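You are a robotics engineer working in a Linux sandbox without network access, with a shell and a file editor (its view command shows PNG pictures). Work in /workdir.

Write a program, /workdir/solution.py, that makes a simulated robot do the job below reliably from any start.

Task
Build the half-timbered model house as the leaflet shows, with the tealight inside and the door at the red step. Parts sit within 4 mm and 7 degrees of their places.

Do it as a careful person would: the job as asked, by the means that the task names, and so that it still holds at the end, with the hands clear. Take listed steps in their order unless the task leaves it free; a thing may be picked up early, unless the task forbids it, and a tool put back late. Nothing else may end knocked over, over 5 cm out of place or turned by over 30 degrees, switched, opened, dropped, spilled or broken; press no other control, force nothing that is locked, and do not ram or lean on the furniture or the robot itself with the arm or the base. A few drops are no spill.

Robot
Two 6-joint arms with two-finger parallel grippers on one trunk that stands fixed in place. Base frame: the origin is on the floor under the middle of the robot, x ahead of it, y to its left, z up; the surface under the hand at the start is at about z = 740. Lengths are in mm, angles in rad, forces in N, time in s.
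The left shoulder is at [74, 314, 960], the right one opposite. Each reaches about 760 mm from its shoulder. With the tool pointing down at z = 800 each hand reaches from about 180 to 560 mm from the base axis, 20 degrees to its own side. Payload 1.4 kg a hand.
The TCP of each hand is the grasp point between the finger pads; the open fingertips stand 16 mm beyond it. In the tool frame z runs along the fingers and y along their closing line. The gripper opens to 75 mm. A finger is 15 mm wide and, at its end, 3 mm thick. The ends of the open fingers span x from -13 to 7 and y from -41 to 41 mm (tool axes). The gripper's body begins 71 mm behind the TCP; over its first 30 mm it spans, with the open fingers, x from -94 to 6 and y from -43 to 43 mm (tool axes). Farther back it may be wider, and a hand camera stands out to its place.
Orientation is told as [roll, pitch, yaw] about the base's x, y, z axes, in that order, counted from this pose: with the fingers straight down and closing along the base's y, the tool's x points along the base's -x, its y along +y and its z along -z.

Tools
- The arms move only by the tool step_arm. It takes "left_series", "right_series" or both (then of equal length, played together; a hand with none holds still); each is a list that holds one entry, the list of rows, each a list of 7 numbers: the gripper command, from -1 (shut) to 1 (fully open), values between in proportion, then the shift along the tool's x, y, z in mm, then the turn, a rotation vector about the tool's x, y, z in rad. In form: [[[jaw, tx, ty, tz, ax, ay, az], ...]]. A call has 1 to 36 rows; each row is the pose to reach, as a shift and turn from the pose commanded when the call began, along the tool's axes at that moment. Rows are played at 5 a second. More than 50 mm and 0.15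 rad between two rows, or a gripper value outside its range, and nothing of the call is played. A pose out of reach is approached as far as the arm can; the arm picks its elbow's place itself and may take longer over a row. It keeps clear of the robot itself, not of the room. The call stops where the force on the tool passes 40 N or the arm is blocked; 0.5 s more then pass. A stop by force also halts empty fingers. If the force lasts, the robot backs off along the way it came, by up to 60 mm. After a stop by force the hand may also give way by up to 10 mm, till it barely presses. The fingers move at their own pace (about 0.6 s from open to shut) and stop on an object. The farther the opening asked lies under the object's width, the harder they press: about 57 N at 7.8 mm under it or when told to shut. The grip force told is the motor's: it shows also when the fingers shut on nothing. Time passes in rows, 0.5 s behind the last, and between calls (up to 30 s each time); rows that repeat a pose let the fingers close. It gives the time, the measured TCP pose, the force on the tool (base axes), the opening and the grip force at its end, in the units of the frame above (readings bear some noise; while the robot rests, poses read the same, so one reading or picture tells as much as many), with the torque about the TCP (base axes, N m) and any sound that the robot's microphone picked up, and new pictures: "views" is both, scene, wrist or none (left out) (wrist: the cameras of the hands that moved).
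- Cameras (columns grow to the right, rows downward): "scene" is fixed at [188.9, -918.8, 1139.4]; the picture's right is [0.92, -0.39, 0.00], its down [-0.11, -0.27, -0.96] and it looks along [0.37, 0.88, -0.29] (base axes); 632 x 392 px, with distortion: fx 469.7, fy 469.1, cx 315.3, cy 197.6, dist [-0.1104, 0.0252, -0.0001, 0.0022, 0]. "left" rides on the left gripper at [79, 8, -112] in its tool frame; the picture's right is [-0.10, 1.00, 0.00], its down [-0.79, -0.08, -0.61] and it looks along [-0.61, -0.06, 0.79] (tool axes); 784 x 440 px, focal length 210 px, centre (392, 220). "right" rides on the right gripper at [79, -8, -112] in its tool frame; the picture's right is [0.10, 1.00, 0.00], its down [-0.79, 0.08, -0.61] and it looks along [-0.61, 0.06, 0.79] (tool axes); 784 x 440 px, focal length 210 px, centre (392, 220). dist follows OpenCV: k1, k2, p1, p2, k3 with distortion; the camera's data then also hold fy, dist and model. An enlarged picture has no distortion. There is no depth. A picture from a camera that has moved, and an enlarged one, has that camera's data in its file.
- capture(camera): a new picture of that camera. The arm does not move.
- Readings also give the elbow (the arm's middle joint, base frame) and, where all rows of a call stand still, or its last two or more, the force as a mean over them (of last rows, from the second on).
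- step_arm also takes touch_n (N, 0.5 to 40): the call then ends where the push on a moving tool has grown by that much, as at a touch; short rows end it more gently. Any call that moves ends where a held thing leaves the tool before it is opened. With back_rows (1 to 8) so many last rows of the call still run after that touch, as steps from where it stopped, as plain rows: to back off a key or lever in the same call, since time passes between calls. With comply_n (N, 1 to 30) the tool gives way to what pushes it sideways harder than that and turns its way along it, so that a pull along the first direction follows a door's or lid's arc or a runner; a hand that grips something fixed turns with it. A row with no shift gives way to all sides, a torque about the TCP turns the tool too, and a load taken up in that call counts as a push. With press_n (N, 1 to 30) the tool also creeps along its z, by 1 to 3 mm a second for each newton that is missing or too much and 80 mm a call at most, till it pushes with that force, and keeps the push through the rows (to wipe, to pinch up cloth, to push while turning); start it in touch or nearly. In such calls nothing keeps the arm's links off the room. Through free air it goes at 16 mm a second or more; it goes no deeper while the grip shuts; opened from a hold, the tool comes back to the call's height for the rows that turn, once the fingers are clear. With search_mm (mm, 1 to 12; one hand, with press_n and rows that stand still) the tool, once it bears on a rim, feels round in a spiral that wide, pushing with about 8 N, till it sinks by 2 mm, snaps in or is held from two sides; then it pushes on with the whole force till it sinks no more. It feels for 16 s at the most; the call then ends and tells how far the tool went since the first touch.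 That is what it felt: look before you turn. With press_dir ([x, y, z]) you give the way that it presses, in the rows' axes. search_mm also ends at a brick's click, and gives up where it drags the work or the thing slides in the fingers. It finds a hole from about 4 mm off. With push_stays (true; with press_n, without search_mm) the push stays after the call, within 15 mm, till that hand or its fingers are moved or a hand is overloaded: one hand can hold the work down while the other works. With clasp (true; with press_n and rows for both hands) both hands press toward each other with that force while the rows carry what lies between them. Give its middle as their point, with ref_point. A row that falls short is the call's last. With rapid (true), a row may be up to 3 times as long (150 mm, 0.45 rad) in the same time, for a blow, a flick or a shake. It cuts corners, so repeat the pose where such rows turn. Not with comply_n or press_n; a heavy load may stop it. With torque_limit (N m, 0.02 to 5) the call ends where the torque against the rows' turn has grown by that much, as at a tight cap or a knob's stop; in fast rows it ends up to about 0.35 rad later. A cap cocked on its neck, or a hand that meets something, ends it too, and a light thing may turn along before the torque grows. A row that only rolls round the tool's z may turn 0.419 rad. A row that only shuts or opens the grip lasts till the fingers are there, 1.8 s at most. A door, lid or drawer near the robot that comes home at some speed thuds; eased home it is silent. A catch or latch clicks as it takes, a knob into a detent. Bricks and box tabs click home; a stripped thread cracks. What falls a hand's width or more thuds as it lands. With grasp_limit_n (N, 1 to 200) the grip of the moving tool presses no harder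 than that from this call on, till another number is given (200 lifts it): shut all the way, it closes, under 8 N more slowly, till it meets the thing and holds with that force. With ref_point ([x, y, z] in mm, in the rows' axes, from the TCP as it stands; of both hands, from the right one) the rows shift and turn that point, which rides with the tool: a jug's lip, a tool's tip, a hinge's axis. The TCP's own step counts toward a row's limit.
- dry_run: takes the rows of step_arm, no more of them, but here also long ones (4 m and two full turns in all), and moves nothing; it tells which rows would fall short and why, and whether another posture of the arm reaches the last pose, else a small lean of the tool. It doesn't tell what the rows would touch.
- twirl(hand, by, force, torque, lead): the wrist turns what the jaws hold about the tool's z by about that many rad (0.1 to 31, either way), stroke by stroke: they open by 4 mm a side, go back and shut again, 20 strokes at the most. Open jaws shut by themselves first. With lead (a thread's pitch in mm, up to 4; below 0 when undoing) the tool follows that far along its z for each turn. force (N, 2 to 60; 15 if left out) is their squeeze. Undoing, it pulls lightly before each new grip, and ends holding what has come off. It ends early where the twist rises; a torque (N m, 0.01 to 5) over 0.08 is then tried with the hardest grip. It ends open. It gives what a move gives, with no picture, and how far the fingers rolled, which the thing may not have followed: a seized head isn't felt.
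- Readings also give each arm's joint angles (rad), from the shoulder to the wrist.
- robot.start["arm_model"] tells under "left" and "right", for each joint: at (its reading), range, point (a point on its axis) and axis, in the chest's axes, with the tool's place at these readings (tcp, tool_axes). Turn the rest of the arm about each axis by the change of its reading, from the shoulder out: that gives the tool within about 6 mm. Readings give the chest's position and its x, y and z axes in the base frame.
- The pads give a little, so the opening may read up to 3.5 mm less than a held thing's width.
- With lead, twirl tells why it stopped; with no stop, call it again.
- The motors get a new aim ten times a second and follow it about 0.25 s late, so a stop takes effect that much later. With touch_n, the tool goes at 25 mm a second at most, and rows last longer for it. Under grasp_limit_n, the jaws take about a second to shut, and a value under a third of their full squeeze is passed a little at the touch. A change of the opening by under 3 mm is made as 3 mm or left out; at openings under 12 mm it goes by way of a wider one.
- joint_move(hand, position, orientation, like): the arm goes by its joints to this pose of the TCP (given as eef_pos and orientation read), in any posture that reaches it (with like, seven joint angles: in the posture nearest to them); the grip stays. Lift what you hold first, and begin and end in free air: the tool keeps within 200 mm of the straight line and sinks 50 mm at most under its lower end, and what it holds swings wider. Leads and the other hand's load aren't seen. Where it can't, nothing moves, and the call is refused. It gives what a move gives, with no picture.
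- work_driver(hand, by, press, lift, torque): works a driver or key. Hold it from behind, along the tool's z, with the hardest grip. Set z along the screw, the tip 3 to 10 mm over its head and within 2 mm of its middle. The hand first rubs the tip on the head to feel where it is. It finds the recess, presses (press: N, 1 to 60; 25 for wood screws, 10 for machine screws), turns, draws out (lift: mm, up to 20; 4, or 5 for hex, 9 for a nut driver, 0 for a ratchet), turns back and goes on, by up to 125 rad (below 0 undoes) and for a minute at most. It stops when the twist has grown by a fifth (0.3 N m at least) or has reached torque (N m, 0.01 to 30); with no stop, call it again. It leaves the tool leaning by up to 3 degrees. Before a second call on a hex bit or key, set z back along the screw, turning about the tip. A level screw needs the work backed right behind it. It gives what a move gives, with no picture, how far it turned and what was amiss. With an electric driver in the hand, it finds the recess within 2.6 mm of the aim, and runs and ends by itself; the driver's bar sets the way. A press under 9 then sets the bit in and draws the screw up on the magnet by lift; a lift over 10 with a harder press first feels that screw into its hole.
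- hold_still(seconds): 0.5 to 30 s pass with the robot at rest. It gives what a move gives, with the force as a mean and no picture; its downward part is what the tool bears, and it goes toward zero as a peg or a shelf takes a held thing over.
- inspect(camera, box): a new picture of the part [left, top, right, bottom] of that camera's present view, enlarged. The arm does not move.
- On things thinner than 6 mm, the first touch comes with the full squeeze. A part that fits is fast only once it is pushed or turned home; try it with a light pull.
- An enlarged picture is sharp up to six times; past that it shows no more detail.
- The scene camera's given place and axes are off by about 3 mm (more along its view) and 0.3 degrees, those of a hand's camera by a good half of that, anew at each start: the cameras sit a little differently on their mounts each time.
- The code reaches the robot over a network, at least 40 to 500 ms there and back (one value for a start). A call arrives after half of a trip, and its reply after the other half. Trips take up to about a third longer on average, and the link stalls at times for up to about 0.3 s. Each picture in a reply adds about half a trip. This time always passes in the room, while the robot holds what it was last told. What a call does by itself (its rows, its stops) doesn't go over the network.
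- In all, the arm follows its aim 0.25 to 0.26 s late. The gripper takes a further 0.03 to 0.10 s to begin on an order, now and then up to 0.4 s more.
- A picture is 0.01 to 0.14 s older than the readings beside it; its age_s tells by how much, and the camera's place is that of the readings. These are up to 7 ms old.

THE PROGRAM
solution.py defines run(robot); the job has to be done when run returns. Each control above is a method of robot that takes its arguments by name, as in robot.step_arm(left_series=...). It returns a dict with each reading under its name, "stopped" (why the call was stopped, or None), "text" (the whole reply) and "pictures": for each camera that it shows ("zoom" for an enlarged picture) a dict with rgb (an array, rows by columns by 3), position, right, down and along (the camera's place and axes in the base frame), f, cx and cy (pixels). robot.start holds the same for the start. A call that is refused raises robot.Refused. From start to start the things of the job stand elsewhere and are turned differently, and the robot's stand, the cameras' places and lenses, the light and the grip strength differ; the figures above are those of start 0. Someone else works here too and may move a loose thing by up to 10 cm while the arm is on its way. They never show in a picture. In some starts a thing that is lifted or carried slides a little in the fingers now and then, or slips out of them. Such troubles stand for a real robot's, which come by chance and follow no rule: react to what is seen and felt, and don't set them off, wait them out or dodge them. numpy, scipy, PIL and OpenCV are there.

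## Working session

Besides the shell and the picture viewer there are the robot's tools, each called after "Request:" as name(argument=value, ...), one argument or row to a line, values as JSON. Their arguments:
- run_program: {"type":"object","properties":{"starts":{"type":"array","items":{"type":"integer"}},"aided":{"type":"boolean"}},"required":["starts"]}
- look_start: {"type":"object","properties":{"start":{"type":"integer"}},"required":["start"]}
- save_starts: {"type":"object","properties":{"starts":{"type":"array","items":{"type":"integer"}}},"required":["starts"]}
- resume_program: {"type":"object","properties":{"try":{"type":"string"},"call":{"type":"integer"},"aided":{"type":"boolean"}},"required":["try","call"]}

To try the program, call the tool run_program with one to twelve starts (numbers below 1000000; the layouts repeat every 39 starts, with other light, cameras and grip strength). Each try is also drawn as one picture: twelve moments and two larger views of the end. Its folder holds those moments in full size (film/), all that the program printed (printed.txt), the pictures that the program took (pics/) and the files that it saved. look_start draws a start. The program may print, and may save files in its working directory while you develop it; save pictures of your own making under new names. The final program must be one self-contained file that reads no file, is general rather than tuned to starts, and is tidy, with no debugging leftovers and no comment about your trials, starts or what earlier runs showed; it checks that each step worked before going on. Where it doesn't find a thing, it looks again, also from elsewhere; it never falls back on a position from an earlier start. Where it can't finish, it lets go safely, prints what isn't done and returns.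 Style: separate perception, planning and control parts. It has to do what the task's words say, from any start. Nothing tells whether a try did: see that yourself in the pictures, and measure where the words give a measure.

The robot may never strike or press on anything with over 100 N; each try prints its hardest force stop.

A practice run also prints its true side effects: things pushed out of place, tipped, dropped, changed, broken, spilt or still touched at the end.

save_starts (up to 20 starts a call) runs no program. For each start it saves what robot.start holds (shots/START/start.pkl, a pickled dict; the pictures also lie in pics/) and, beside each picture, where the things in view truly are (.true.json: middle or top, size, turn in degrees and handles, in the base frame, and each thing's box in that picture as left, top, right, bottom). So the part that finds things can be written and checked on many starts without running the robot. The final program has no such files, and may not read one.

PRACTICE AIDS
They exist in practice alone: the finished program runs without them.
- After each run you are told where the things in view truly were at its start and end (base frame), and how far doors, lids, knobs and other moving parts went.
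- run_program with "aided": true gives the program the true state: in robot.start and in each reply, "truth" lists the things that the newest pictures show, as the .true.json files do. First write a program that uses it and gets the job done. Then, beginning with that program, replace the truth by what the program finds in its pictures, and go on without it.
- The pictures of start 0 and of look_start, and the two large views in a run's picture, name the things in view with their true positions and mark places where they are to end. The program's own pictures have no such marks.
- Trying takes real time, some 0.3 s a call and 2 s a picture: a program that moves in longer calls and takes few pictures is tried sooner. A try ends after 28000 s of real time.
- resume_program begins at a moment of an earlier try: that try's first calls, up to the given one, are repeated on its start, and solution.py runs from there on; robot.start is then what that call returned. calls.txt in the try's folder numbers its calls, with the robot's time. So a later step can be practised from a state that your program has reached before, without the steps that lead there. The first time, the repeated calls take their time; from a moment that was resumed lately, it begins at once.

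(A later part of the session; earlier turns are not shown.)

```bash
cd /workdir; cat src/35_search.py src/40_world.py
```

```text
# ======================================================================
# Perception: finding things on the table by their colours
# ======================================================================

# Redness, blueness and brightness (logarithms, against the table's), and how far each may stray.
TINTS = {
    TABLE: ((0.00, 0.00, -0.10), (0.06, 0.07, 0.80)),
    WOOD: ((0.37, -0.11, 0.24), (0.06, 0.06, 0.50)),
    STONE: ((0.20, 0.14, -0.11), (0.045, 0.05, 0.35)),
    RED: ((0.90, -0.01, -0.17), (0.11, 0.08, 0.40)),
    BRASS: ((0.42, -0.52, -0.10), (0.10, 0.25, 0.50)),
    DARK: ((0.35, -0.05, -1.00), (0.14, 0.16, 0.50)),
    TIMBER: ((0.37, 0.04, -0.53), (0.08, 0.07, 0.40)),
    PLASTER: ((0.19, 0.13, 0.55), (0.045, 0.06, 0.40)),
    BRICK: ((0.58, -0.04, -0.07), (0.11, 0.07, 0.45)),
    GREEN: ((-0.36, -0.10, -0.25), (0.12, 0.07, 0.45)),
    BLUE: ((-0.24, 0.70, 0.00), (0.14, 0.16, 0.45)),
    YELLOW: ((0.30, -0.28, 0.48), (0.07, 0.15, 0.45)),
}
HIDDEN_MATCH = np.uint8(80)  # what a point counts for where it can't be seen


def tints_of(logs):
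    return np.stack([logs[..., 0] - logs[..., 1], logs[..., 2] - logs[..., 1], (logs[..., 0] + logs[..., 1] + logs[..., 2]) / 3], -1)


def table_tint(picture):
    """The tint of the green table top, which takes out a camera's colour cast."""
    tints = tints_of(picture.logs[::4, ::4]).reshape(-1, 3)
    greenness = -tints[:, 0] - tints[:, 1]
    tint = np.median(tints[greenness >= np.percentile(greenness, 70)], 0)
    for _ in range(4):
        tint = np.median(tints[np.linalg.norm(tints[:, :2] - tint[:2], axis=1) < 0.12], 0)
    return tint


def silhouette(picture, bodies, grow=0):
    """The pixels that shapes cover, which are posed in the camera's frame."""
    mask = np.zeros(picture.size[::-1], np.uint8)
    for shape, place in bodies:
        for solid in shape.solids:
            corners = apply(place, solid.corners)
            if corners[:, 2].min() > 5:
                pixels = np.clip(picture.project(corners), -5000, 5000)
                cv2.fillConvexPoly(mask, cv2.convexHull(np.rint(pixels).astype(np.int32)), 1)
    return cv2.dilate(mask, np.ones((2 * grow + 1,) * 2, np.uint8)) > 0


class Template:
    """Coloured points on a group that rests on the table, and bare table around it."""

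    def __init__(self, group, rest, period, count=150):
        rng = np.random.default_rng(0)
        skin = group.skin
        points, normals = apply(rest, skin[:, :3]), skin[:, 3:6] @ rest[:3, :3].T
        odds = skin[:, 7] * (normals[:, 2] > -0.3) * np.where(normals[:, 2] > 0.5, 1.0, 0.6)
        for shape, place in group.posed(rest):
            odds *= shape.depths(apply(inverse(place), points + 0.3 * normals)).min(1) > 0
        colours = skin[:, 6].astype(int)
        odds /= np.sqrt(np.bincount(colours, odds)[colours] + 1e-9)
        chosen = np.searchsorted(np.cumsum(odds), (np.arange(count) + 0.5) / count * odds.sum())
        rim = cv2.convexHull(apply(rest, group.corners)[:, :2].astype(np.float32))[:, 0]
        sides = np.roll(rim, -1, 0) - rim
        lengths = np.linalg.norm(sides, axis=1)
        side = np.searchsorted(np.cumsum(lengths), (np.arange(count // 4) + 0.5) / (count // 4) * lengths.sum())
        outward = unit(np.c_[sides[side, 1], -sides[side, 0]])
        around = rim[side] + rng.random((len(side), 1)) * sides[side] + 7 * outward
        self.rest, self.period, self.count = rest, period, count
        points = np.vstack([points[chosen], np.c_[around, np.full(len(side), TABLE_Z)]])
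        self.points = np.float32(np.c_[points, np.ones(len(points))])
        self.normals = np.float32(np.vstack([normals[chosen], np.c_[outward, np.full(len(side), 0.3)]]))
        self.colours = np.int32(np.r_[colours[chosen], np.full(len(side), TABLE)])


class ColourView:
    """How well each pixel of a picture matches each colour of the kit, in 255ths."""

    def __init__(self, picture, tint):
        self.picture, self.camera, self.covered, self.marks = picture, None, None, None
        tints = cv2.split(tints_of(picture.logs) - tint.astype(np.float32))
        self.match = np.zeros((len(COLOURS),) + tints[0].shape, np.uint8)
        for colour, (means, strays) in TINTS.items():
            miss = sum(np.square((tint - mean) / stray) for tint, mean, stray in zip(tints, means, strays))
            self.match[colour] = 255 * np.exp(-0.25 * miss)
        self.bare = cv2.morphologyEx(self.match[TABLE], cv2.MORPH_CLOSE, np.ones((3, 3), np.uint8)) > 60
        self.match[TABLE] = 255 * self.bare

    def aim(self, camera, covered):
        """Takes the camera's pose, and the pixels that are explained already."""
        self.camera, self.covered = camera, covered
        marks = np.where(covered, HIDDEN_MATCH, self.match)
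        self.marks = np.pad(marks, ((0, 0), (1, 1), (1, 1)), constant_values=HIDDEN_MATCH)

    def scores(self, template, tries):
        """How well the template matches at each x, y and yaw."""
        cos, sin = np.cos(tries[:, 2]), np.sin(tries[:, 2])
        places = np.zeros((len(tries), 3, 4))
        places[:, 0, 0], places[:, 0, 1], places[:, 1, 0], places[:, 1, 1], places[:, 2, 2] = cos, -sin, sin, cos, 1
        places[:, :, 3] = np.c_[tries[:, :2], np.zeros(len(tries))] - self.camera[:3, 3]
        sight = np.einsum("nij,ni->nj", places[:, :, :3], unit(places[:, :, 3] + (0, 0, TABLE_Z)))
        weights = np.sqrt(np.maximum(np.float32(-sight) @ template.normals.T, 0))
        (cx, cy), f = self.picture.centre + 1.5, self.picture.f
        lens = np.float32(np.array([[f, 0, cx], [0, f, cy], [0, 0, 1]]) @ self.camera[:3, :3].T @ places)
        u, v, depth = (lens[:, k] @ template.points.T for k in range(3))
        depth = np.maximum(depth, 1)
        _, height, width = self.marks.shape
        spots = np.clip(v / depth, 0, height - 1).astype(np.int32) * width + np.clip(u / depth, 0, width - 1).astype(np.int32)
        match = self.marks.ravel()[spots + template.colours * (height * width)] * weights
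        on, around = (match[:, part].sum(1) / (255 * weights[:, part].sum(1) + 1e-6)
                      for part in (slice(template.count), slice(template.count, None)))
        return on * (0.3 + 0.7 * around)

    def seeds(self, template, rng):
        """Random poses that each lay one point of the template on a pixel of its colour."""
        bare = np.float32(self.bare[::2, ::2])
        amid_table = np.minimum(2 * cv2.blur(bare, (31, 31)), 1) ** 2 * (1 - bare)
        tries = []
        for colour in np.unique(template.colours[:template.count]):
            odds = np.cumsum(np.float32(self.match[colour, ::2, ::2]) ** 2 * amid_table * ~self.covered[::2, ::2], dtype=float)
            points = np.repeat(template.points[template.colours == colour], 40, 0)
            spots = np.minimum(np.searchsorted(odds, rng.random(len(points)) * odds[-1]), len(odds) - 1)
            rays = self.picture.rays(2.0 * np.c_[spots % bare.shape[1], spots // bare.shape[1]]) @ self.camera[:3, :3].T
            reach = (points[:, 2] - self.camera[2, 3]) / np.minimum(rays[:, 2], -0.05)
            hits = self.camera[:2, 3] + rays[:, :2] * reach[:, None]
            yaws = rng.random(len(points)) * 2 * np.pi
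            arms = (points[:, 0] + 1j * points[:, 1]) * np.exp(1j * yaws)
            tries.append(np.c_[hits[:, 0] - arms.real, hits[:, 1] - arms.imag, yaws])
        return np.vstack(tries)

    def search(self, template, allowed):
        """The best matching poses, among the positions that the function allows."""
        rng = np.random.default_rng(0)
        tries = self.seeds(template, rng)
        size = np.linalg.norm(template.points[:, :2], axis=1).max()
        for keep, step in ((24, 0.14), (14, 0.08), (10, 0.05), (8, 0.025), (3, 0.0)):
            tries = tries[allowed(tries[:, :2])]
            if not len(tries):
                return []
            scores, best = self.scores(template, tries), []
            while len(best) < keep and scores.max() > 0:
                top = scores.argmax()
                best.append(np.r_[tries[top], scores[top]])
                turned = np.abs(wrap(tries[:, 2] - tries[top, 2], template.period))
                scores[np.hypot(*(tries[:, :2] - tries[top, :2]).T) + size * turned < 0.5 * size] = 0
            best = np.array(best).reshape(-1, 4)
            jitter = rng.normal(size=(50 * len(best), 3)) * step * np.array([size, size, 1.5])
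            tries = np.vstack([best[:, :3], np.repeat(best[:, :3], 50, 0) + jitter])
        return [(score, flat_pose(x, y, 0, yaw) @ template.rest) for x, y, yaw, score in best]
# ======================================================================
# Perception: one Kalman filter over the arms' errors and the poses of all things
# ======================================================================

OFFSET_ERROR = np.array([1.5, 3.5, 4.0, 3.0, 2.0, 1.5]) * DEG  # of each joint's reading
FLEX_ERROR = np.array([0.0, 2.0, 2.0, 2.0, 2.0, 0.0]) * DEG  # under the hand's weight
PLAY_ERROR = np.array([0.2, 0.12, 0.12, 0.12, 0.25, 0.25]) * DEG
FIT_FLOOR = spread([0.12] * 3, [0.12 * DEG] * 3)  # what no picture tells better
RANGE_FLOOR = 0.005  # likewise for a distance from the camera, as a share of it
ON_TABLE = spread(150, 150, 0.3, 0.1 * DEG, 0.1 * DEG, 1.0)


def lying_doubt(place):
    """The doubt about a thing that lies somewhere on the table, in its own axes."""
    turn = adjoint(pose(rotation=place[:3, :3].T))
    return turn @ ON_TABLE @ turn.T


class Node:
    """A frame with an uncertain pose on its support: the room (None), a hand or a thing."""

    def __init__(self, support, place, slot):
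        self.support, self.place, self.slot = support, place, slot

    @property
    def pose(self):
        return self.place if self.support is None else self.support.pose @ self.place

    def jacobian(self, size):
        """How the filter's states move the frame, as twists in the base frame."""
        out = np.zeros((6, size)) if self.support is None else self.support.jacobian(size)
        out[:, self.slot] += adjoint(self.pose)
        return out

    def correct(self, change):
        self.place = self.place @ twist_pose(change[self.slot])


class Thing(Node):
    def __init__(self, kind, support, place, slot):
        super().__init__(support, place, slot)
        self.kind, self.seat = kind, None  # its goal, once it is built in

    @property
    def built(self):
        return self.seat is not None

    @property
    def known(self):
        return self.pose[2, 3] > 0


class Hand:
    """An arm's readings, and its offsets, flex and play, which lead from them to the truth."""

    def __init__(self, name, slot):
        self.name, self.side, self.slot = name, 1 if name == "right" else -1, slot
        self.errors = np.zeros(18)
        self.support = self.camera = self.tint = None
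        self.read_joints, self.opening = np.zeros(6), FULL_OPENING

    def loads(self, q):
        """The lever that the hand's weight has on each joint, in 300 mm."""
        points, axes, tool = chain(q, self.side)
        arms = apply(tool, (-44, 0, -110))[..., None, :] - points
        return (arms[..., 0] * axes[..., 1] - arms[..., 1] * axes[..., 0]) / 300

    def effects(self, q):
        """The joint errors that each state causes in this posture."""
        return np.hstack([np.eye(6), np.diag(self.loads(q)), np.eye(6)])

    def error_at(self, q):
        return self.errors[:6] + self.loads(q) * self.errors[6:12] + self.errors[12:]

    def reading_for(self, q):
        """What the joints read when they truly stand at these angles."""
        return q - self.error_at(q - self.error_at(q))

    def update(self):
        self.joints = self.read_joints + self.error_at(self.read_joints)
        self.pose = forward(self.joints, self.side)

    def jacobian(self, size):
        points, axes, _ = chain(self.joints, self.side)
        out = np.zeros((6, size))
        out[:, self.slot] = np.vstack([np.cross(points, axes).T, axes.T]) @ self.effects(self.read_joints)
        return out

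    def correct(self, change):
        self.errors = self.errors + change[self.slot]
        self.update()


class World:
    def __init__(self):
        self.covariance = np.zeros((0, 0))
        self.nodes, self.things, self.hands = [], [], []

    def new_slot(self, covariance):
        size = len(self.covariance)
        self.covariance = np.pad(self.covariance, (0, len(covariance)))
        self.covariance[size:, size:] = covariance
        return slice(size, size + len(covariance))

    def add_hand(self, name):
        hand = Hand(name, None)
        covariance = spread(OFFSET_ERROR, FLEX_ERROR, PLAY_ERROR)
        # The tool is turned by degrees, but displaced by some millimetres only.
        for q in (np.array([0.3, 0.4, 1.4, 1.3, 1.57, 0.0]), np.array([0.0, 0.9, 1.1, 0.7, 1.57, 0.0])):
            shift = tool_jacobian(q, hand.side)[:3] @ hand.effects(q)
            spreading = covariance @ shift.T
            covariance -= spreading @ np.linalg.solve(shift @ spreading + 7.0 ** 2 * np.eye(3), spreading.T)
        hand.slot = self.new_slot(covariance)
        self.nodes.append(hand)
        self.hands.append(hand)
        return hand

    def add_camera(self, support, place, covariance):
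        self.nodes.append(Node(support, place, self.new_slot(covariance)))
        return self.nodes[-1]

    def add_thing(self, kind, support, place, covariance):
        self.things.append(Thing(kind, support, place, self.new_slot(covariance)))
        self.nodes.append(self.things[-1])
        return self.things[-1]

    def take_readings(self, hand, joints, opening):
        """After a move, the play in the joints is in part a new one."""
        travel = np.abs(joints - hand.read_joints)
        if travel.max() > 1e-4:
            kept = np.exp(-travel / 0.5 - 0.15 * np.minimum(travel / 0.004, 1))
            play = np.arange(hand.slot.stop - 6, hand.slot.stop)
            self.covariance[play] *= kept[:, None]
            self.covariance[:, play] *= kept
            self.covariance[play, play] += (1 - kept ** 2) * PLAY_ERROR ** 2
            hand.errors[-6:] *= kept
        hand.read_joints, hand.opening = joints, opening
        hand.update()

    def relative_jacobian(self, node, other):
        """How the states move a frame against another, as twists in the frame itself."""
        size = len(self.covariance)
        return adjoint(inverse(node.pose)) @ (node.jacobian(size) - (0 if other is None else other.jacobian(size)))

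    def doubt(self, node, other):
        jacobian = self.relative_jacobian(node, other)
        return jacobian @ self.covariance @ jacobian.T

    def loosen(self, node, covariance):
        self.covariance[node.slot, node.slot] += covariance

    def reset(self, node, support, place, covariance):
        """Forgets what was known of a pose."""
        node.support, node.place = support, place
        self.covariance[node.slot] = self.covariance[:, node.slot] = 0
        self.loosen(node, covariance)

    def hand_over(self, node, support):
        """Lets a thing ride on another support from now on, where it is."""
        change = np.eye(len(self.covariance))
        change[node.slot] = self.relative_jacobian(node, support)
        node.place = node.pose if support is None else inverse(support.pose) @ node.pose
        node.support = support
        self.covariance = change @ self.covariance @ change.T

    def absorb(self, node, other, place, information, pull=None):
        """Takes in a measurement of a frame's pose in another frame."""
        pull = np.zeros(6) if pull is None else pull
        applied = np.zeros(len(self.covariance))
        for _ in range(4):
            jacobian = self.relative_jacobian(node, other)
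            believed = node.pose if other is None else inverse(other.pose) @ node.pose
            miss = pose_twist(inverse(believed) @ place) + jacobian @ applied
            spreading = self.covariance @ jacobian.T
            gain = spreading @ np.linalg.inv(np.eye(6) + information @ jacobian @ spreading)
            change = gain @ (information @ miss + pull) - applied
            for each in self.nodes:
                each.correct(change)
            applied += change
            if np.abs(jacobian @ change * [1, 1, 1, 100, 100, 100]).max() < 1.5:
                break
        self.covariance -= gain @ information @ spreading.T
        self.covariance = (self.covariance + self.covariance.T) / 2

    def absorb_fit(self, thing, camera, fit):
        """Takes in a fit, no surer than the floor allows about the middle of what was seen."""
        middle = fit.edges.rows[:, :3].mean(0)
        lever, ray = adjoint(pose(middle)), np.r_[RANGE_FLOOR * (middle - inverse(fit.place)[:3, 3]), 0, 0, 0]
        soften = np.linalg.inv(np.eye(6) + fit.information @ lever @ (FIT_FLOOR + np.outer(ray, ray)) @ lever.T)
        self.absorb(thing, camera, fit.place, soften @ fit.information, soften @ fit.pull)

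    def riders(self, support):
        return [thing for thing in self.things if thing.support is support]

    def carriers(self, kind):
        """The built parts on which a kind of part comes to rest."""
        return [thing for thing in self.things if thing.built and kind in CARRIERS and thing.kind is CARRIERS[kind][0]]

    def seat_pose(self, kind, goal):
        """Where a part's goal lies, given how the parts that carry it really stand."""
        carriers = self.carriers(kind) if goal.final else []
        if not carriers:
            return goal.pose
        meant, found = (np.vstack([apply(place, CARRIERS[kind][1]) for place in places])[:, :2] @ (1, 1j)
                        for places in zip(*((each.seat.place, each.place) for each in carriers)))
        turn = np.angle(np.vdot(meant - meant.mean(), found - found.mean()))
        shift = found.mean() - np.exp(1j * turn) * meant.mean()
        return goal.support.pose @ flat_pose(shift.real, shift.imag, 0, turn) @ goal.place

    def group(self, thing):
        """A thing together with all that stands on it."""
        return Group([(thing.kind.shape, np.eye(4))] + [(rider.kind.shape, rider.place) for rider in self.riders(thing)])
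```

```bash
cd /workdir; cat src/45_sight.py src/47_ground.py src/50_room.py
```

```text
# ======================================================================
# Perception: keeping the world up to date from the hands' cameras
# ======================================================================

WORK_AREA = np.array([[110.0, -700.0], [860.0, 750.0]])
GOOD_FIT = 0.42
GOOD_MATCH = 0.3


def in_work_area(positions):
    return ((positions > WORK_AREA[0]) & (positions < WORK_AREA[1])).all(-1)


class View:
    """A picture from a hand's camera, with the readings that belong to it."""

    def __init__(self, picture, hand):
        self.picture, self.hand = picture, hand
        self.readings = hand.read_joints, hand.opening
        if hand.tint is None:
            hand.tint = table_tint(self.picture)

    def colours(self):
        return ColourView(self.picture, self.hand.tint)


class Sight:
    def __init__(self, world):
        self.world = world

    @contextlib.contextmanager
    def through(self, view):
        """Puts the hand where it was for this view, and gives its camera."""
        now = view.hand.read_joints, view.hand.opening
        self.world.take_readings(view.hand, *view.readings)
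        yield view.hand.camera
        self.world.take_readings(view.hand, *now)

    def bodies(self, camera, without=()):
        """The robot and the known things, posed in a camera's frame."""
        back = inverse(camera.pose)
        out = [(thing.kind.shape, back @ thing.pose) for thing in self.world.things if thing not in without]
        for hand in self.world.hands:
            out += [(shape, back @ hand.pose @ place) for shape, place in hand_bodies(hand.opening, FINGER_SHADES)
                    if shape is not CAMERA_MOUNT or camera is not hand.camera]
            out += [(LINK_BALL, back @ pose(centre)) for centre in link_balls(chain(hand.joints, hand.side)[0])[:-2]]
        return out + [(STAND, back)]

    def fit(self, view, thing, covariance=None):
        """Fits a thing, with all that stands on it, to a view."""
        camera = view.hand.camera
        if covariance is None:
            covariance = 1.5 * self.world.doubt(thing, camera) + spread([0.4] * 3, [0.3 * DEG] * 3)
        others = self.bodies(camera, [thing] + self.world.riders(thing)) + [(TABLE_TOP, inverse(camera.pose))]
        return fit_edges(view.picture, self.world.group(thing), inverse(camera.pose) @ thing.pose, covariance, others)

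    def follow(self, view, thing, leeway=None, least=GOOD_FIT):
        """Measures a thing near where it is believed to be, or within some leeway.

        Tells whether it is there; None if too little of it shows.
        """
        with self.through(view) as camera:
            fit = self.fit(view, thing)
            if fit.count < 30:
                return None
            if leeway is not None:
                wide = self.fit(view, thing, self.world.doubt(thing, camera) + leeway + spread([0.4] * 3, [0.3 * DEG] * 3))
                if wide.count >= 30 and wide.quality > max(fit.quality + 0.07, least):
                    self.world.loosen(thing, leeway)
                    fit = wide
            if fit.quality < least:
                return False
            self.world.absorb_fit(thing, camera, fit)
        return True

    def candidates(self, view, thing, templates, allowed):
        with self.through(view) as camera:
            known = self.bodies(camera, [thing] + self.world.riders(thing))
            view.colours.aim(camera.pose, silhouette(view.picture, known, 2))
            return [(score, place, view) for template in templates
                    for score, place in view.colours.search(template, allowed)]

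    def try_candidate(self, view, thing, place):
        """Fits a thing near a pose that its colours suggest; also gives the match of its colours there."""
        with self.through(view) as camera:
            self.world.reset(thing, None, place, lying_doubt(place))
            covariance = self.world.doubt(thing, camera)
            middle = thing.kind.shape.middle
            ray = unit(middle - apply(inverse(place), camera.pose[:3, 3]))
            across = (np.eye(3) - np.outer(ray, ray)) @ np.c_[np.eye(3), -skew(middle)]
            told = np.vstack([across / 4.0, np.r_[0, 0, 0, place[2, :3]] * thing.kind.shape.radius / 5.0])
            return self.fit(view, thing, np.linalg.inv(np.linalg.inv(covariance) + told.T @ told))

    def find(self, views, thing, allowed=in_work_area, rests=None):
        """Searches the views for a thing on the table, and tells whether it was found."""
        rests = rests or [pose((0, 0, TABLE_Z + thing.kind.stand))]
        before = thing.support, thing.place
        templates = [Template(self.world.group(thing), rest, 2 * np.pi / (len(thing.kind.turns) if rest[2, 2] > 0.99 else 1))
                     for rest in rests]
        found = [each for view in views for each in self.candidates(view, thing, templates, allowed)]
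        found.sort(key=lambda each: -each[0])
        best = (0.0,)
        for score, place, view in found[:6]:
            if score < GOOD_MATCH or score + 0.7 < best[0]:
                break
            for turn in (0, np.pi)[:1 + (thing.kind in LOPSIDED)]:
                turned = pose(place[:3, 3], rot_z(turn) @ place[:3, :3])
                fit = self.try_candidate(view, thing, turned)
                if fit.quality > GOOD_FIT and score + fit.quality > best[0]:
                    best = score + fit.quality, turned, view, fit
        if len(best) == 1:
            self.world.reset(thing, *before, ON_TABLE)
            return False
        _, place, view, fit = best
        with self.through(view) as camera:
            self.world.reset(thing, None, place, lying_doubt(place))
            self.world.absorb_fit(thing, camera, fit)
        for other in views:
            if other is not view:
                self.follow(other, thing, least=0.55)
        return True


class Camera:
    """Takes enlarged pictures with a hand's camera."""

    def __init__(self, robot, world, hand):
        self.robot, self.world, self.hand = robot, world, hand
        self.full = Picture(robot.start["pictures"][hand.name])
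        self.mount = inverse(forward(hand.read_joints, hand.side)) @ self.full.told
        hand.camera = world.add_camera(hand, self.mount, spread([2] * 3, [0.2 * DEG] * 3))

    def view(self, box):
        picture = Picture(self.robot.inspect(camera=self.hand.name, box=[int(edge) for edge in box])["pictures"]["zoom"])
        self.world.take_readings(self.hand, joints_for(picture.told @ inverse(self.mount), self.hand.side), self.hand.opening)
        return View(picture, self.hand)

    def wide_view(self):
        width, height = self.full.size
        return self.view(np.array([0.194, 0, 0.806, 0.614]) * (width, height, width, height))

    def view_of(self, points, margin=12.0):
        """A view that just holds some points, with a margin in mm."""
        local = apply(inverse(self.hand.camera.pose), points)
        local[:, 2] = np.maximum(local[:, 2], 30)
        pixels, rims = self.full.project(local), self.full.f * margin / local[:, 2:]
        low, high = np.maximum((pixels - rims).min(0), 0), np.minimum((pixels + rims).max(0), self.full.size)
        half = self.full.size / 2 * np.clip(((high - low) / self.full.size).max(), 1 / 6, 1)
        middle = np.clip((low + high) / 2, half, self.full.size - half)
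        return self.view(np.r_[middle - half, middle + half])
# ======================================================================
# Perception: where the table is, and what stands on it apart from the kit
# ======================================================================

CELL = 5.0
MAP_LOW = np.array([-300.0, -1000.0])
MAP_SIZE = np.array([280, 400])
MAP_POINTS = MAP_LOW + CELL * (np.stack(np.indices(MAP_SIZE), -1) + 0.5)
FAR_SIDE = 680.0  # beyond this, what isn't seen to be clear counts as taken


def cells_of(points):
    return np.clip(((points[..., :2] - MAP_LOW) / CELL).astype(int), 0, MAP_SIZE - 1)


def look_up(field, points):
    cells = cells_of(points)
    return field[cells[..., 0], cells[..., 1]]


def disc(radius):
    return cv2.getStructuringElement(cv2.MORPH_ELLIPSE, (2 * round(radius / CELL) + 1,) * 2)


def distance_within(mask):
    """How far each cell of a mask lies from the nearest one outside it."""
    return CELL * cv2.distanceTransform(np.uint8(mask), cv2.DIST_L2, 5)


class Ground:
    """The table's outline, and the heights that foreign things on it may have."""

    def __init__(self, sight, views):
        self.outlooks = [self.outlook(sight, view) for view in views]
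        clear = self.seen_through(MAP_POINTS, TABLE_Z)
        _, patches, stats, _ = cv2.connectedComponentsWithStats(cv2.erode(np.uint8(clear), disc(15)))
        table = np.argwhere(np.isin(patches, 1 + np.flatnonzero(stats[1:, 4] > 0.2 * stats[1:, 4].max())))
        outline = cv2.fillConvexPoly(np.zeros(MAP_SIZE, np.uint8), cv2.convexHull(np.int32(table[:, ::-1])), 1)
        self.inland = distance_within(outline)

        foreign = ~clear & ((outline > 0) | (MAP_POINTS[..., 0] > FAR_SIDE))
        foreign = cv2.morphologyEx(np.uint8(foreign), cv2.MORPH_OPEN, disc(10)) > 0
        heights = np.minimum(30 + 2.5 * distance_within(foreign), 350)[foreign]
        for level in np.arange(15, 350, 15):
            heights[self.seen_through(MAP_POINTS[foreign], TABLE_Z + level) & (heights > level)] = level
        self.heights = np.full(MAP_SIZE, TABLE_Z, np.float32)
        self.heights[foreign] += heights

    @staticmethod
    def outlook(sight, view):
        """The pixels that show bare table or a known thing."""
        with sight.through(view) as camera:
            hands = sight.bodies(camera, sight.world.things)
            known = silhouette(view.picture, sight.bodies(camera), 6)
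            either = cv2.morphologyEx(np.uint8(view.colours.bare | known), cv2.MORPH_OPEN, np.ones((7, 7), np.uint8))
            return view.picture, inverse(camera.pose), (either > 0) & ~silhouette(view.picture, hands, 8)

    def seen_through(self, positions, height):
        free = np.zeros(positions.shape[:-1], bool)
        for picture, back, open_pixels in self.outlooks:
            pixels = picture.project(apply(back, np.insert(positions, 2, height, -1)))
            inside = picture.shows(pixels, 0)
            columns, rows = np.rint(pixels[inside]).astype(int).T
            free[inside] |= open_pixels[rows, columns]
        return free
# ======================================================================
# Planning: keeping clear of things
# ======================================================================

TRAVEL_GAP = 15.0
LINK_GAP = 55.0
NEAR = 10.0  # clearances beyond this are all as good
PILLAR = Shape([prism(circle(65, sides=8), -110, 130, HAND)])
JOINT_WEIGHTS = np.array([450.0, 450.0, 350.0, 250.0, 200.0, 150.0])  # mm of travel for one rad


def raise_to_top(heights, shape, place):
    """Raises a height map to the top of a shape."""
    for solid in shape.solids:
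        corners = apply(place, solid.corners)
        (i0, j0), (i1, j1) = cells_of(corners.min(0) - CELL), cells_of(corners.max(0) + CELL) + 1
        normals = solid.planes[:, :3] @ place[:3, :3].T
        offsets = solid.planes[:, 3] + normals @ place[:3, 3] + 0.55 * CELL * np.hypot(*normals[:, :2].T)
        rise = np.where(np.abs(normals[:, 2]) < 1e-6, 1e-6, normals[:, 2])
        levels = (offsets - MAP_POINTS[i0:i1, j0:j1] @ normals[:, :2].T) / rise
        top = levels[..., rise > 0].min(-1, initial=corners[:, 2].max())
        bottom = levels[..., rise < 0].max(-1, initial=corners[:, 2].min())
        heights[i0:i1, j0:j1] = np.maximum(heights[i0:i1, j0:j1], np.where(top >= bottom, top, 0))


def probe_depth(probing, probed, places):
    """How near the edges of one shape, at these poses in another's frame, come to that other."""
    points = apply(places, probing.probes).reshape(-1, 3)
    points = points[((points > probed.low - NEAR) & (points < probed.high + NEAR)).all(1)]
    return probed.depths(points).min() if len(points) else NEAR


def clearance(movers, tools, bodies):
    """How near shapes that ride on the tool come to the bodies, over these poses of the tool."""
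    least = NEAR
    for shape, inner in movers:
        places = tools @ inner
        corners = apply(places, shape.corners)
        low, high = corners.min((0, 1)) - NEAR, corners.max((0, 1)) + NEAR
        for body in bodies:
            if (body.low < high).all() and (body.high > low).all():
                within = body.back @ places
                least = min(least, probe_depth(shape, body.shape, within), probe_depth(body.shape, shape, inverse(within)))
                if least < 0:
                    return least
    return least


def cover_of(movers):
    return np.vstack([apply(inner, shape.cover) for shape, inner in movers])


class Body:
    """A shape that stands still."""

    def __init__(self, shape, place):
        self.shape, self.place, self.back = shape, place, inverse(place)
        corners = apply(place, shape.corners)
        self.low, self.high = corners.min(0), corners.max(0)


class Room:
    """What one arm has to keep clear of: exactly near things, and by height maps on the way."""

    def __init__(self, hand, floor, bodies, heights=None):
        self.hand, self.floor, self.bodies = hand, floor, bodies
        self.heights = floor.copy() if heights is None else heights
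        for body in bodies if heights is None else ():
            raise_to_top(self.heights, body.shape, body.place)

    def including(self, body):
        heights = self.heights.copy()
        raise_to_top(heights, body.shape, body.place)
        return Room(self.hand, self.floor, self.bodies + [body], heights)

    def hand_ceiling(self):
        heights = self.heights.copy()
        raise_to_top(heights, PILLAR, pose(arm_base(self.hand.side)))
        return cv2.dilate(heights, disc(TRAVEL_GAP)) + TRAVEL_GAP

    def link_ceiling(self):
        return cv2.dilate(self.heights, disc(LINK_GAP)) + LINK_GAP

    def link_headroom(self, points):
        balls = link_balls(points)
        return (balls[..., 2] - look_up(self.link_ceiling, balls)).min(-1)

    def headroom(self, q, cover):
        """How far the arm, and these points on its tool, stay above what travel has to clear."""
        points, _, tools = chain(q, self.hand.side)
        moved = apply(tools, cover)
        return np.minimum((moved[..., 2] - look_up(self.hand_ceiling, moved)).min(-1), self.link_headroom(points))

    def floor_clearance(self, movers, tools):
        moved = apply(tools, cover_of(movers))
        corners = apply(tools, np.vstack([apply(inner, shape.corners) for shape, inner in movers]))
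        return min((moved[..., 2] - look_up(self.floor, moved)).min(), corners[..., 2].min() - TABLE_Z)

    def way_to_free_air(self, tool, guided, direction, cover, least):
        """Offsets that lead the tool by a guided shift, and then along a direction, into free air."""
        first = np.linspace(0, 1, 2 + int(np.linalg.norm(guided) / 15))[:, None] * guided
        offsets = np.vstack([first, guided + np.arange(6, 220, 6)[:, None] * direction])
        q = joints_for(shifted(tool, offsets), self.hand.side)
        within = np.cumprod(joint_room(self.hand.reading_for(q)) > 0).sum()
        earliest = len(first) - 1 + int(np.ceil(least / 6))
        if within <= earliest:
            return None
        free = np.flatnonzero(self.headroom(q[earliest:within], cover) >= 0)
        if not len(free) or self.link_headroom(chain(q[0], self.hand.side)[0]) < -8:
            return None
        return offsets[:earliest + free[0] + 1], len(first) - 1

    def route(self, start, goal, cover):
        """Corners of a path in joint angles, and how deep it dips below the travel clearance."""
        allowance = np.minimum(self.headroom(np.array([start, goal]), cover), 0)

        def dip(a, b):
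            q = np.linspace(a, b, int(np.linalg.norm((b - a) * JOINT_WEIGHTS) / 12) + 2)
            from_ends = np.linalg.norm((q[:, None] - [start, goal]) * JOINT_WEIGHTS, axis=2)
            return max(0.0, (np.where(from_ends < 50, allowance, 0).min(1) - self.headroom(q, cover)).max() - 1)

        if dip(start, goal) == 0:
            return [start, goal], 0.0
        rng = np.random.default_rng(0)
        shares = np.clip(rng.uniform(-0.4, 1.4, (260, 1)), 0, 1)
        jitter = rng.normal(size=(260, 6)) * [0.15, 0.2, 0.3, 0.3, 0.15, 0.2] + [0, -0.35, 0.1, 0.05, 0, 0]
        nodes = np.clip(start + shares * (goal - start) + jitter * rng.uniform(0.2, 1.5, (260, 1)),
                        JOINT_LOW + 0.1, JOINT_HIGH - 0.1)
        nodes = np.vstack([start, goal, nodes[self.headroom(nodes, cover) > 10][:70]])
        lengths = np.linalg.norm((nodes[:, None] - nodes) * JOINT_WEIGHTS, axis=2) + 40
        dips = {}
        while True:
            previous = dijkstra(lengths, indices=1, return_predecessors=True)[1]
            path = [0]
            while path[-1] != 1:
                path.append(previous[path[-1]])
            edges = [tuple(sorted(edge)) for edge in zip(path, path[1:])]
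            fresh = [edge for edge in edges if edge not in dips]
            for i, j in fresh:
                dips[i, j] = dip(nodes[i], nodes[j])
                lengths[i, j] = lengths[j, i] = lengths[i, j] + 400 * dips[i, j]
            if not fresh or len(dips) > 500:
                return list(nodes[path]), max(dips[edge] for edge in edges)
```

```bash
cd /workdir; cat src/55_plan.py
```

```text
# ======================================================================
# Planning: which hand takes a part how, and the ways to and from it
# ======================================================================

LEANS = np.r_[-70:-40:5, -40:40:10, 40:71:5] * DEG
SLACK_TURNS = np.array([-45, -30, -15, 15, 30, 45]) * DEG  # the closing fingers turn a loose part
SLACK_TILTS = np.array([-9, -6, -3, 3, 6, 9]) * DEG  # a racked part gives way in its slot
REGRASP_COST = 2.5
ENTRY_GAP = 3.0
HAND_CORNERS = np.vstack([PALM.corners, CAMERA_MOUNT.corners])


class Goal:
    """A pose for a part on a support (None: the table), which guides it over the given depth."""

    def __init__(self, support, place, depth, final=False):
        self.support, self.place, self.depth, self.final = support, place, depth, final

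    @property
    def pose(self):
        return self.place if self.support is None else self.support.pose @ self.place

    def variants(self, kind):
        return [Goal(self.support, self.place @ turn, self.depth, self.final) for turn in kind.turns]


class Grips:
    """Ways to hold a kind of part: the tool's poses in the part's frame, with widths and costs."""

    def __init__(self, kind):
        rows = [(point, angle - np.pi / 2 + flip, lean, width, cost + 0.7 * (lean / (45 * DEG)) ** 2)
                for point, angle, width, cost in kind.holds for flip in (0, np.pi) for lean in LEANS]
        self.pads, rolls, leans, self.widths, self.costs = (np.array(column, float) for column in zip(*rows))
        turns = rot_z(rolls) @ rot_y(leans) @ FINGERS_DOWN
        self.tools = pose(self.pads - PAD * turns[:, :, 2], turns)
        self.usual = (np.round(leans / DEG) % 10 == 0) & (self.costs - 0.7 * (leans / (45 * DEG)) ** 2 < 0.39)


grips_for = functools.cache(Grips)


def guided_depth(thing):
    """How far a thing has to be drawn out of where it is."""
    if thing.support is None:
        return 0.0
    return thing.kind.depth if thing.support.kind is PLINTH else RACK_DEPTH


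def posture_costs(hand, tools, margin=0.0):
    """The cost of reaching each tool pose; infinite where the arm can't."""
    q = joints_for(tools, hand.side)
    costs = np.full(q.shape[:-1], np.inf)
    near = joint_room(q) > -0.12
    q = q[near]
    room = joint_room(q - hand.error_at(q)) - margin
    costs[near] = np.where(room > 0, 1.5 * np.maximum(1 - room / 0.4, 0) ** 2 + 0.4 * (q[:, 4] - np.pi / 2) ** 2, np.inf)
    return costs


def free_height(depth):
    """About how far a part that is guided over this depth has to rise to be carried off."""
    return depth + (45 if depth > 50 else 18)


def station_costs(room, tools, ways, depth):
    """Rough costs of working at these tool poses, with a part that is guided along the ways."""
    costs = posture_costs(room.hand, shifted(tools, ways * free_height(depth)))
    near = np.isfinite(costs)
    corners = apply(tools[near], HAND_CORNERS)
    clear = (corners[..., 2] - look_up(room.heights, corners)).min(-1) > 0
    costs[near] = np.where(clear, (costs[near] + posture_costs(room.hand, tools[near])) / 2, np.inf)
    return costs


def tightness(distance, least):
    return np.inf if distance < least else 1.5 * max(0.0, 1 - distance / NEAR) ** 2


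class Leg:
    """Corners of a way from a station into free air, as shifts of the tool, and the hand's opening on it."""

    def __init__(self, cost=np.inf, corners=(), opening=FULL_OPENING):
        self.cost, self.corners, self.opening = cost, corners, opening


def empty_leg(room, part, tool, openings):
    """The best way for the open hand to a part that stands in the room, or away from it."""
    across = tool[:3, 1]
    upward = unit(UP - across * across[2])
    directions = [-tool[:3, 2]] + ([upward] if upward @ tool[:3, 2] > -0.97 else [])
    best, crowded = Leg(), room.including(part)
    for (opening, cost), direction in itertools.product(openings, directions):
        movers = hand_bodies(opening)
        way = cost < best.cost and crowded.way_to_free_air(tool, np.zeros(3), direction, cover_of(movers), 30)
        if not way:
            continue
        tools = shifted(tool, way[0][1::2])
        cost += np.linalg.norm(way[0][-1]) / 400
        cost += tightness(min(room.floor_clearance(movers[2:], tools), clearance(movers[2:], tools, crowded.bodies)), 3.5)
        if cost < best.cost and min(room.floor_clearance(movers[:2], tools), clearance(movers[:2], tools, [part])) > 0.4:
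            cost += tightness(clearance(movers[:2], tools, room.bodies), 2.0)
            if cost < best.cost:
                best = Leg(cost, [way[0][-1]], opening)
    return best


def laden_leg(room, kind, grip, width, tool, depth):
    """The best way for a hand with a part in it between free air and the part's seat."""
    held = [(kind.hull, inverse(grip))]
    movers = hand_bodies(width)
    out = (tool @ inverse(grip))[:3, 2] if depth else UP
    home = unit((arm_base(room.hand.side) - tool[:3, 3]) * [1, 1, 0])
    guided = out * (depth + ENTRY_GAP)
    for cost, direction in ((0.0, out), (0.2, unit(UP + 0.5 * home)), (0.4, unit(UP + 1.5 * home))):
        way = room.way_to_free_air(tool, guided, direction, cover_of(movers + held), 10)
        if not way:
            continue
        offsets, entry = way
        tools = shifted(tool, offsets)
        if clearance(held, tools[entry::2], room.bodies) < 1.2:
            continue
        cost += tightness(min(room.floor_clearance(movers[2:], tools[:1]), clearance(movers[2:], tools[::2], room.bodies)), 3.5)
        cost += tightness(clearance(movers[:2], tools[::2], room.bodies), 2.0)
        if np.isfinite(cost):
            return Leg(cost, [guided, offsets[-1]], width)
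    return Leg()


class Taking:
    """A hand takes a part: the grip that it ends with, and the tool's pose on the part as it lies."""

    def __init__(self, room, kind, place, depth, grip, station, width, cost):
        self.hand, self.grip, self.station, self.width = room.hand, grip, station, width
        tool = place @ station
        slack = gap(grip, station)[1]
        gaps = (FULL_OPENING,) if slack > 12 * DEG else (24, 14)
        self.approach = empty_leg(room, Body(kind.hull, place), tool,
                                  [(min(width + extra, FULL_OPENING), 0.6 * k) for k, extra in enumerate(gaps)])
        self.lift = laden_leg(room, kind, grip, width, tool, depth) if np.isfinite(self.approach.cost) else Leg()
        self.cost = cost + self.approach.cost + self.lift.cost


class Setting:
    """A hand sets a part down at a goal."""

    def __init__(self, room, kind, goal, grip, width, cost=0.0):
        self.hand, self.goal = room.hand, goal
        tool = goal.pose @ grip
        self.entry = laden_leg(room, kind, grip, width, tool, goal.depth)
        openings = [(min(width + extra, FULL_OPENING), 0.4 * k) for k, extra in enumerate((18, 11))]
        self.retreat = empty_leg(room, Body(kind.hull, goal.pose), tool, openings) if np.isfinite(self.entry.cost) else Leg()
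        self.cost = cost + self.entry.cost + self.retreat.cost


class Takings:
    """All ways for one hand to take a part that lies at a given pose, checked only when asked for."""

    def __init__(self, room, kind, place, depth, slack=True):
        self.room, self.kind, self.place, self.depth = room, kind, place, depth
        self.grips = grips = grips_for(kind)
        tweaks = [(np.eye(3), 0.0)]
        if slack and depth == 0 and len(kind.turns) < 4:
            tweaks += [(rot_exp(place[2, :3] * angle), 1.5 + abs(angle) / (15 * DEG)) for angle in SLACK_TURNS]
        elif slack and depth == RACK_DEPTH:
            along = np.cross(grips.tools[:, :3, 1], UP)
            tweaks += [(Rotation.from_rotvec(along * angle).as_matrix(), 0.3 + (angle / (4.5 * DEG)) ** 2) for angle in SLACK_TILTS]
        self.stations = np.array([turned_about(grips.tools, grips.pads, turn) for turn, _ in tweaks])
        self.rough = station_costs(room, place @ self.stations, place[:3, 2] if depth else UP, depth)
        self.rough += grips.costs + np.array([cost for _, cost in tweaks])[:, None]
        self.costs = self.rough.min(0)
        self.checked = {}

    def check(self, number):
        """The best real taking with this grip; its cost replaces the rough one."""
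        if number not in self.checked:
            grips = self.grips
            tries = [Taking(self.room, self.kind, self.place, self.depth, grips.tools[number], self.stations[k, number],
                            grips.widths[number], self.rough[k, number])
                     for k in np.argsort(self.rough[:, number])[:2] if np.isfinite(self.rough[k, number])]
            self.checked[number] = min(tries, key=lambda each: each.cost)
            self.costs[number] = self.checked[number].cost
        return self.checked[number]

    def least_cost(self, most=6):
        for _ in range(most):
            if np.isinf(self.costs.min()) or self.costs.argmin() in self.checked:
                break
            self.check(self.costs.argmin())
        return min((each.cost for each in self.checked.values()), default=np.inf)


class Settings:
    """All ways for one hand to set a part down at a goal, checked only when asked for."""

    def __init__(self, room, kind, goal, wanted=slice(None)):
        self.room, self.kind, self.goals, self.grips = room, kind, goal.variants(kind), grips_for(kind)
        tools = np.array([each.pose for each in self.goals])[:, None] @ self.grips.tools[wanted]
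        self.costs = np.full((len(self.goals), len(self.grips.tools)), np.inf)
        self.costs[:, wanted] = station_costs(room, tools, goal.pose[:3, 2], goal.depth)
        self.checked = {}

    def check(self, turn, number):
        if (turn, number) not in self.checked:
            self.checked[turn, number] = Setting(self.room, self.kind, self.goals[turn], self.grips.tools[number],
                                                 self.grips.widths[number], self.costs[turn, number])
            self.costs[turn, number] = self.checked[turn, number].cost
        return self.checked[turn, number]


class Transfer:
    def __init__(self, taking=None, setting=None):
        self.taking, self.setting, self.thing = taking, setting, None
        self.cost = np.inf if taking is None else taking.cost + setting.cost


def rough_cost(pairs):
    return min((takings.costs + settings.costs).min() for takings, settings in pairs)


def best_transfer(pairs, most=60, limit=np.inf):
    """The cheapest transfer among pairs of takings and settings of the same hand."""
    best = Transfer()
    for _ in range(most):
        totals = [takings.costs + settings.costs for takings, settings in pairs]
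        pick = int(np.argmin([total.min() for total in totals]))
        if totals[pick].min() >= min(best.cost - 0.5, limit):
            break
        (takings, settings), (turn, number) = pairs[pick], np.unravel_index(totals[pick].argmin(), totals[pick].shape)
        if np.isfinite(takings.check(number).cost):
            best = min(best, Transfer(takings.check(number), settings.check(turn, number)), key=lambda each: each.cost)
    return best


class Planner:
    def __init__(self, world):
        self.world, self.ground = world, None
        self.waiting = {}  # for each hand, the joint angles at which it waits while the other works

    def standing(self, without=()):
        """The robot's stand and the things, but for some; those in a hand or lost don't count."""
        return [Body(STAND, np.eye(4))] + [Body(thing.kind.hull, thing.pose) for thing in self.world.things
                                           if thing not in without and thing.support not in self.world.hands and thing.known]

    def free_table(self, bodies, overhang):
        """How far each cell of the map lies from these bodies, from foreign things and from the table's edge."""
        return np.minimum(distance_within(Room(None, self.ground.heights, bodies).heights <= TABLE_Z),
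                          self.ground.inland + overhang)

    def room(self, hand, without=(), other_joints=None):
        """The room for one hand, without some things."""
        other, = (each for each in self.world.hands if each is not hand)
        points, _, tool = chain(self.waiting[other] if other_joints is None else other_joints, other.side)
        bodies = self.standing(without) + [Body(PILLAR, pose(arm_base(other.side)))]
        bodies += [Body(shape, tool @ inner) for shape, inner in hand_bodies(FULL_OPENING)]
        bodies += [Body(LINK_BALL, pose(centre)) for centre in link_balls(points)]
        return Room(hand, self.ground.heights, bodies)

    def takings(self, thing):
        return [Takings(self.room(hand, [thing]), thing.kind, thing.pose, guided_depth(thing)) for hand in self.world.hands]

    @staticmethod
    def pairs(all_takings, goal):
        return [(takings, Settings(takings.room, takings.kind, goal, np.isfinite(takings.costs))) for takings in all_takings]

    def next_transfer(self, things, goals):
        """Which of the like things to move next, toward which of the goals, and how; None if there is no way."""
        takings = [self.takings(thing) for thing in things]
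        pairs = [[self.pairs(each, goal) for goal in goals] for each in takings]
        rough = np.minimum([[rough_cost(each) for each in row] for row in pairs], 20)
        matched = sorted(zip(*linear_sum_assignment(rough ** 2)), key=lambda match: rough[match])
        best = Transfer()
        for i, j in matched:
            transfer = best_transfer(pairs[i][j], limit=best.cost)
            if transfer.cost < best.cost:
                best, transfer.thing = transfer, things[i]
            if best.cost < 2 * REGRASP_COST:
                return best
        for i, j in matched:
            cost, transfer = self.regrasp(things[i], takings[i], goals[j], best.cost)
            if cost < best.cost:
                transfer.thing = things[i]
                return transfer
        return best if best.thing else None

    def rests_for(self, thing, bodies):
        """Goals at which a part can be left standing for a new grip."""
        kind = thing.kind
        racks = [(rack, place) for rack in self.world.things for racked, place in RACKED.get(rack.kind, ())
                 if np.allclose(racked.hull.high[:2], kind.hull.high[:2]) and kind.depth == racked.depth]
        if racks:
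            turns = np.arange(2) * np.pi / 2 if kind.stand else [0]
            goals = [Goal(rack, place @ pose(rotation=rot_z(turn)), RACK_DEPTH) for rack, place in racks for turn in turns
                     if all(gap(rider.place, place)[0] > 15 for rider in self.world.riders(rack) if rider is not thing)]
            return goals + [Goal(each.support, each.place @ pose(rotation=rot_z(np.pi)), each.depth)
                            for each in goals if len(kind.turns) == 1]
        rng = np.random.default_rng(0)
        places = pose(np.c_[rng.uniform((200, -520), (560, 520), (1500, 2)), np.full(1500, TABLE_Z + kind.stand)],
                      rot_z(rng.uniform(-np.pi, np.pi, 1500)))
        points = apply(places, kind.hull.cover)
        free = self.free_table(bodies, 10)
        return [Goal(None, place, 0.0) for place in places[look_up(free, points).min(1) > 22][:120]]

    def regrasp(self, thing, takings, goal, limit=np.inf):
        """The cost of reaching a goal by way of a rest, and the transfer to that rest."""
        kind = thing.kind
        for each in takings:
            for number in np.argsort(each.costs)[:25]:
                if np.isfinite(each.costs[number]) and sum(np.isfinite(t.cost) for t in each.checked.values()) < 8:
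                    each.check(number)
            each.costs[[number not in each.checked for number in range(len(each.costs))]] = np.inf
        finals = [Settings(each.room, kind, goal) for each in takings]
        options = []
        for rest in self.rests_for(thing, self.standing([thing])):
            first = self.pairs(takings, rest)
            if rough_cost(first) < limit:
                second = [(Takings(each.room, kind, rest.pose, rest.depth, False), each) for each in finals]
                options.append((rough_cost(first) + rough_cost(second) + REGRASP_COST, first, second))
        best = limit, Transfer()
        for rough, first, second in sorted(options, key=lambda option: option[0])[:12]:
            if rough > best[0] - 1.5:
                break
            there = best_transfer(first, 12)
            cost = there.cost + REGRASP_COST + (best_transfer(second, 20).cost if there.cost < best[0] else 0)
            if cost < best[0]:
                best = cost, there
        return best

    def clearing(self, thing, kept_free):
        """A transfer that takes a part off some room that is needed, to where it is easy to take again."""
        takings = self.takings(thing)
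        later = [each.room.including(kept_free[-1]) for each in takings]
        options = [self.pairs(takings, rest) for rest in self.rests_for(thing, self.standing([thing]) + kept_free)]
        best = Transfer()
        for pairs in sorted(options, key=rough_cost)[:12]:
            transfer = best_transfer(pairs, 12)
            if transfer.cost < best.cost:
                transfer.cost += min(Takings(room, thing.kind, transfer.setting.goal.pose, 0.0, False).least_cost() for room in later)
                best = min(best, transfer, key=lambda each: each.cost)
        best.thing = thing
        return best if np.isfinite(best.cost) else None

    def setting_for(self, hand, thing, goals):
        """The best way to set down a held thing as it now sits in the fingers."""
        room, grip = self.room(hand), inverse(thing.place)
        costs = [station_costs(room, (goal.pose @ grip)[None], goal.pose[:3, 2], goal.depth)[0] for goal in goals]
        tries = [Setting(room, thing.kind, goals[k], grip, hand.opening, costs[k])
                 for k in np.argsort(costs)[:8] if np.isfinite(costs[k])]
        return min((each for each in tries if np.isfinite(each.cost)), key=lambda each: each.cost, default=None)
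```

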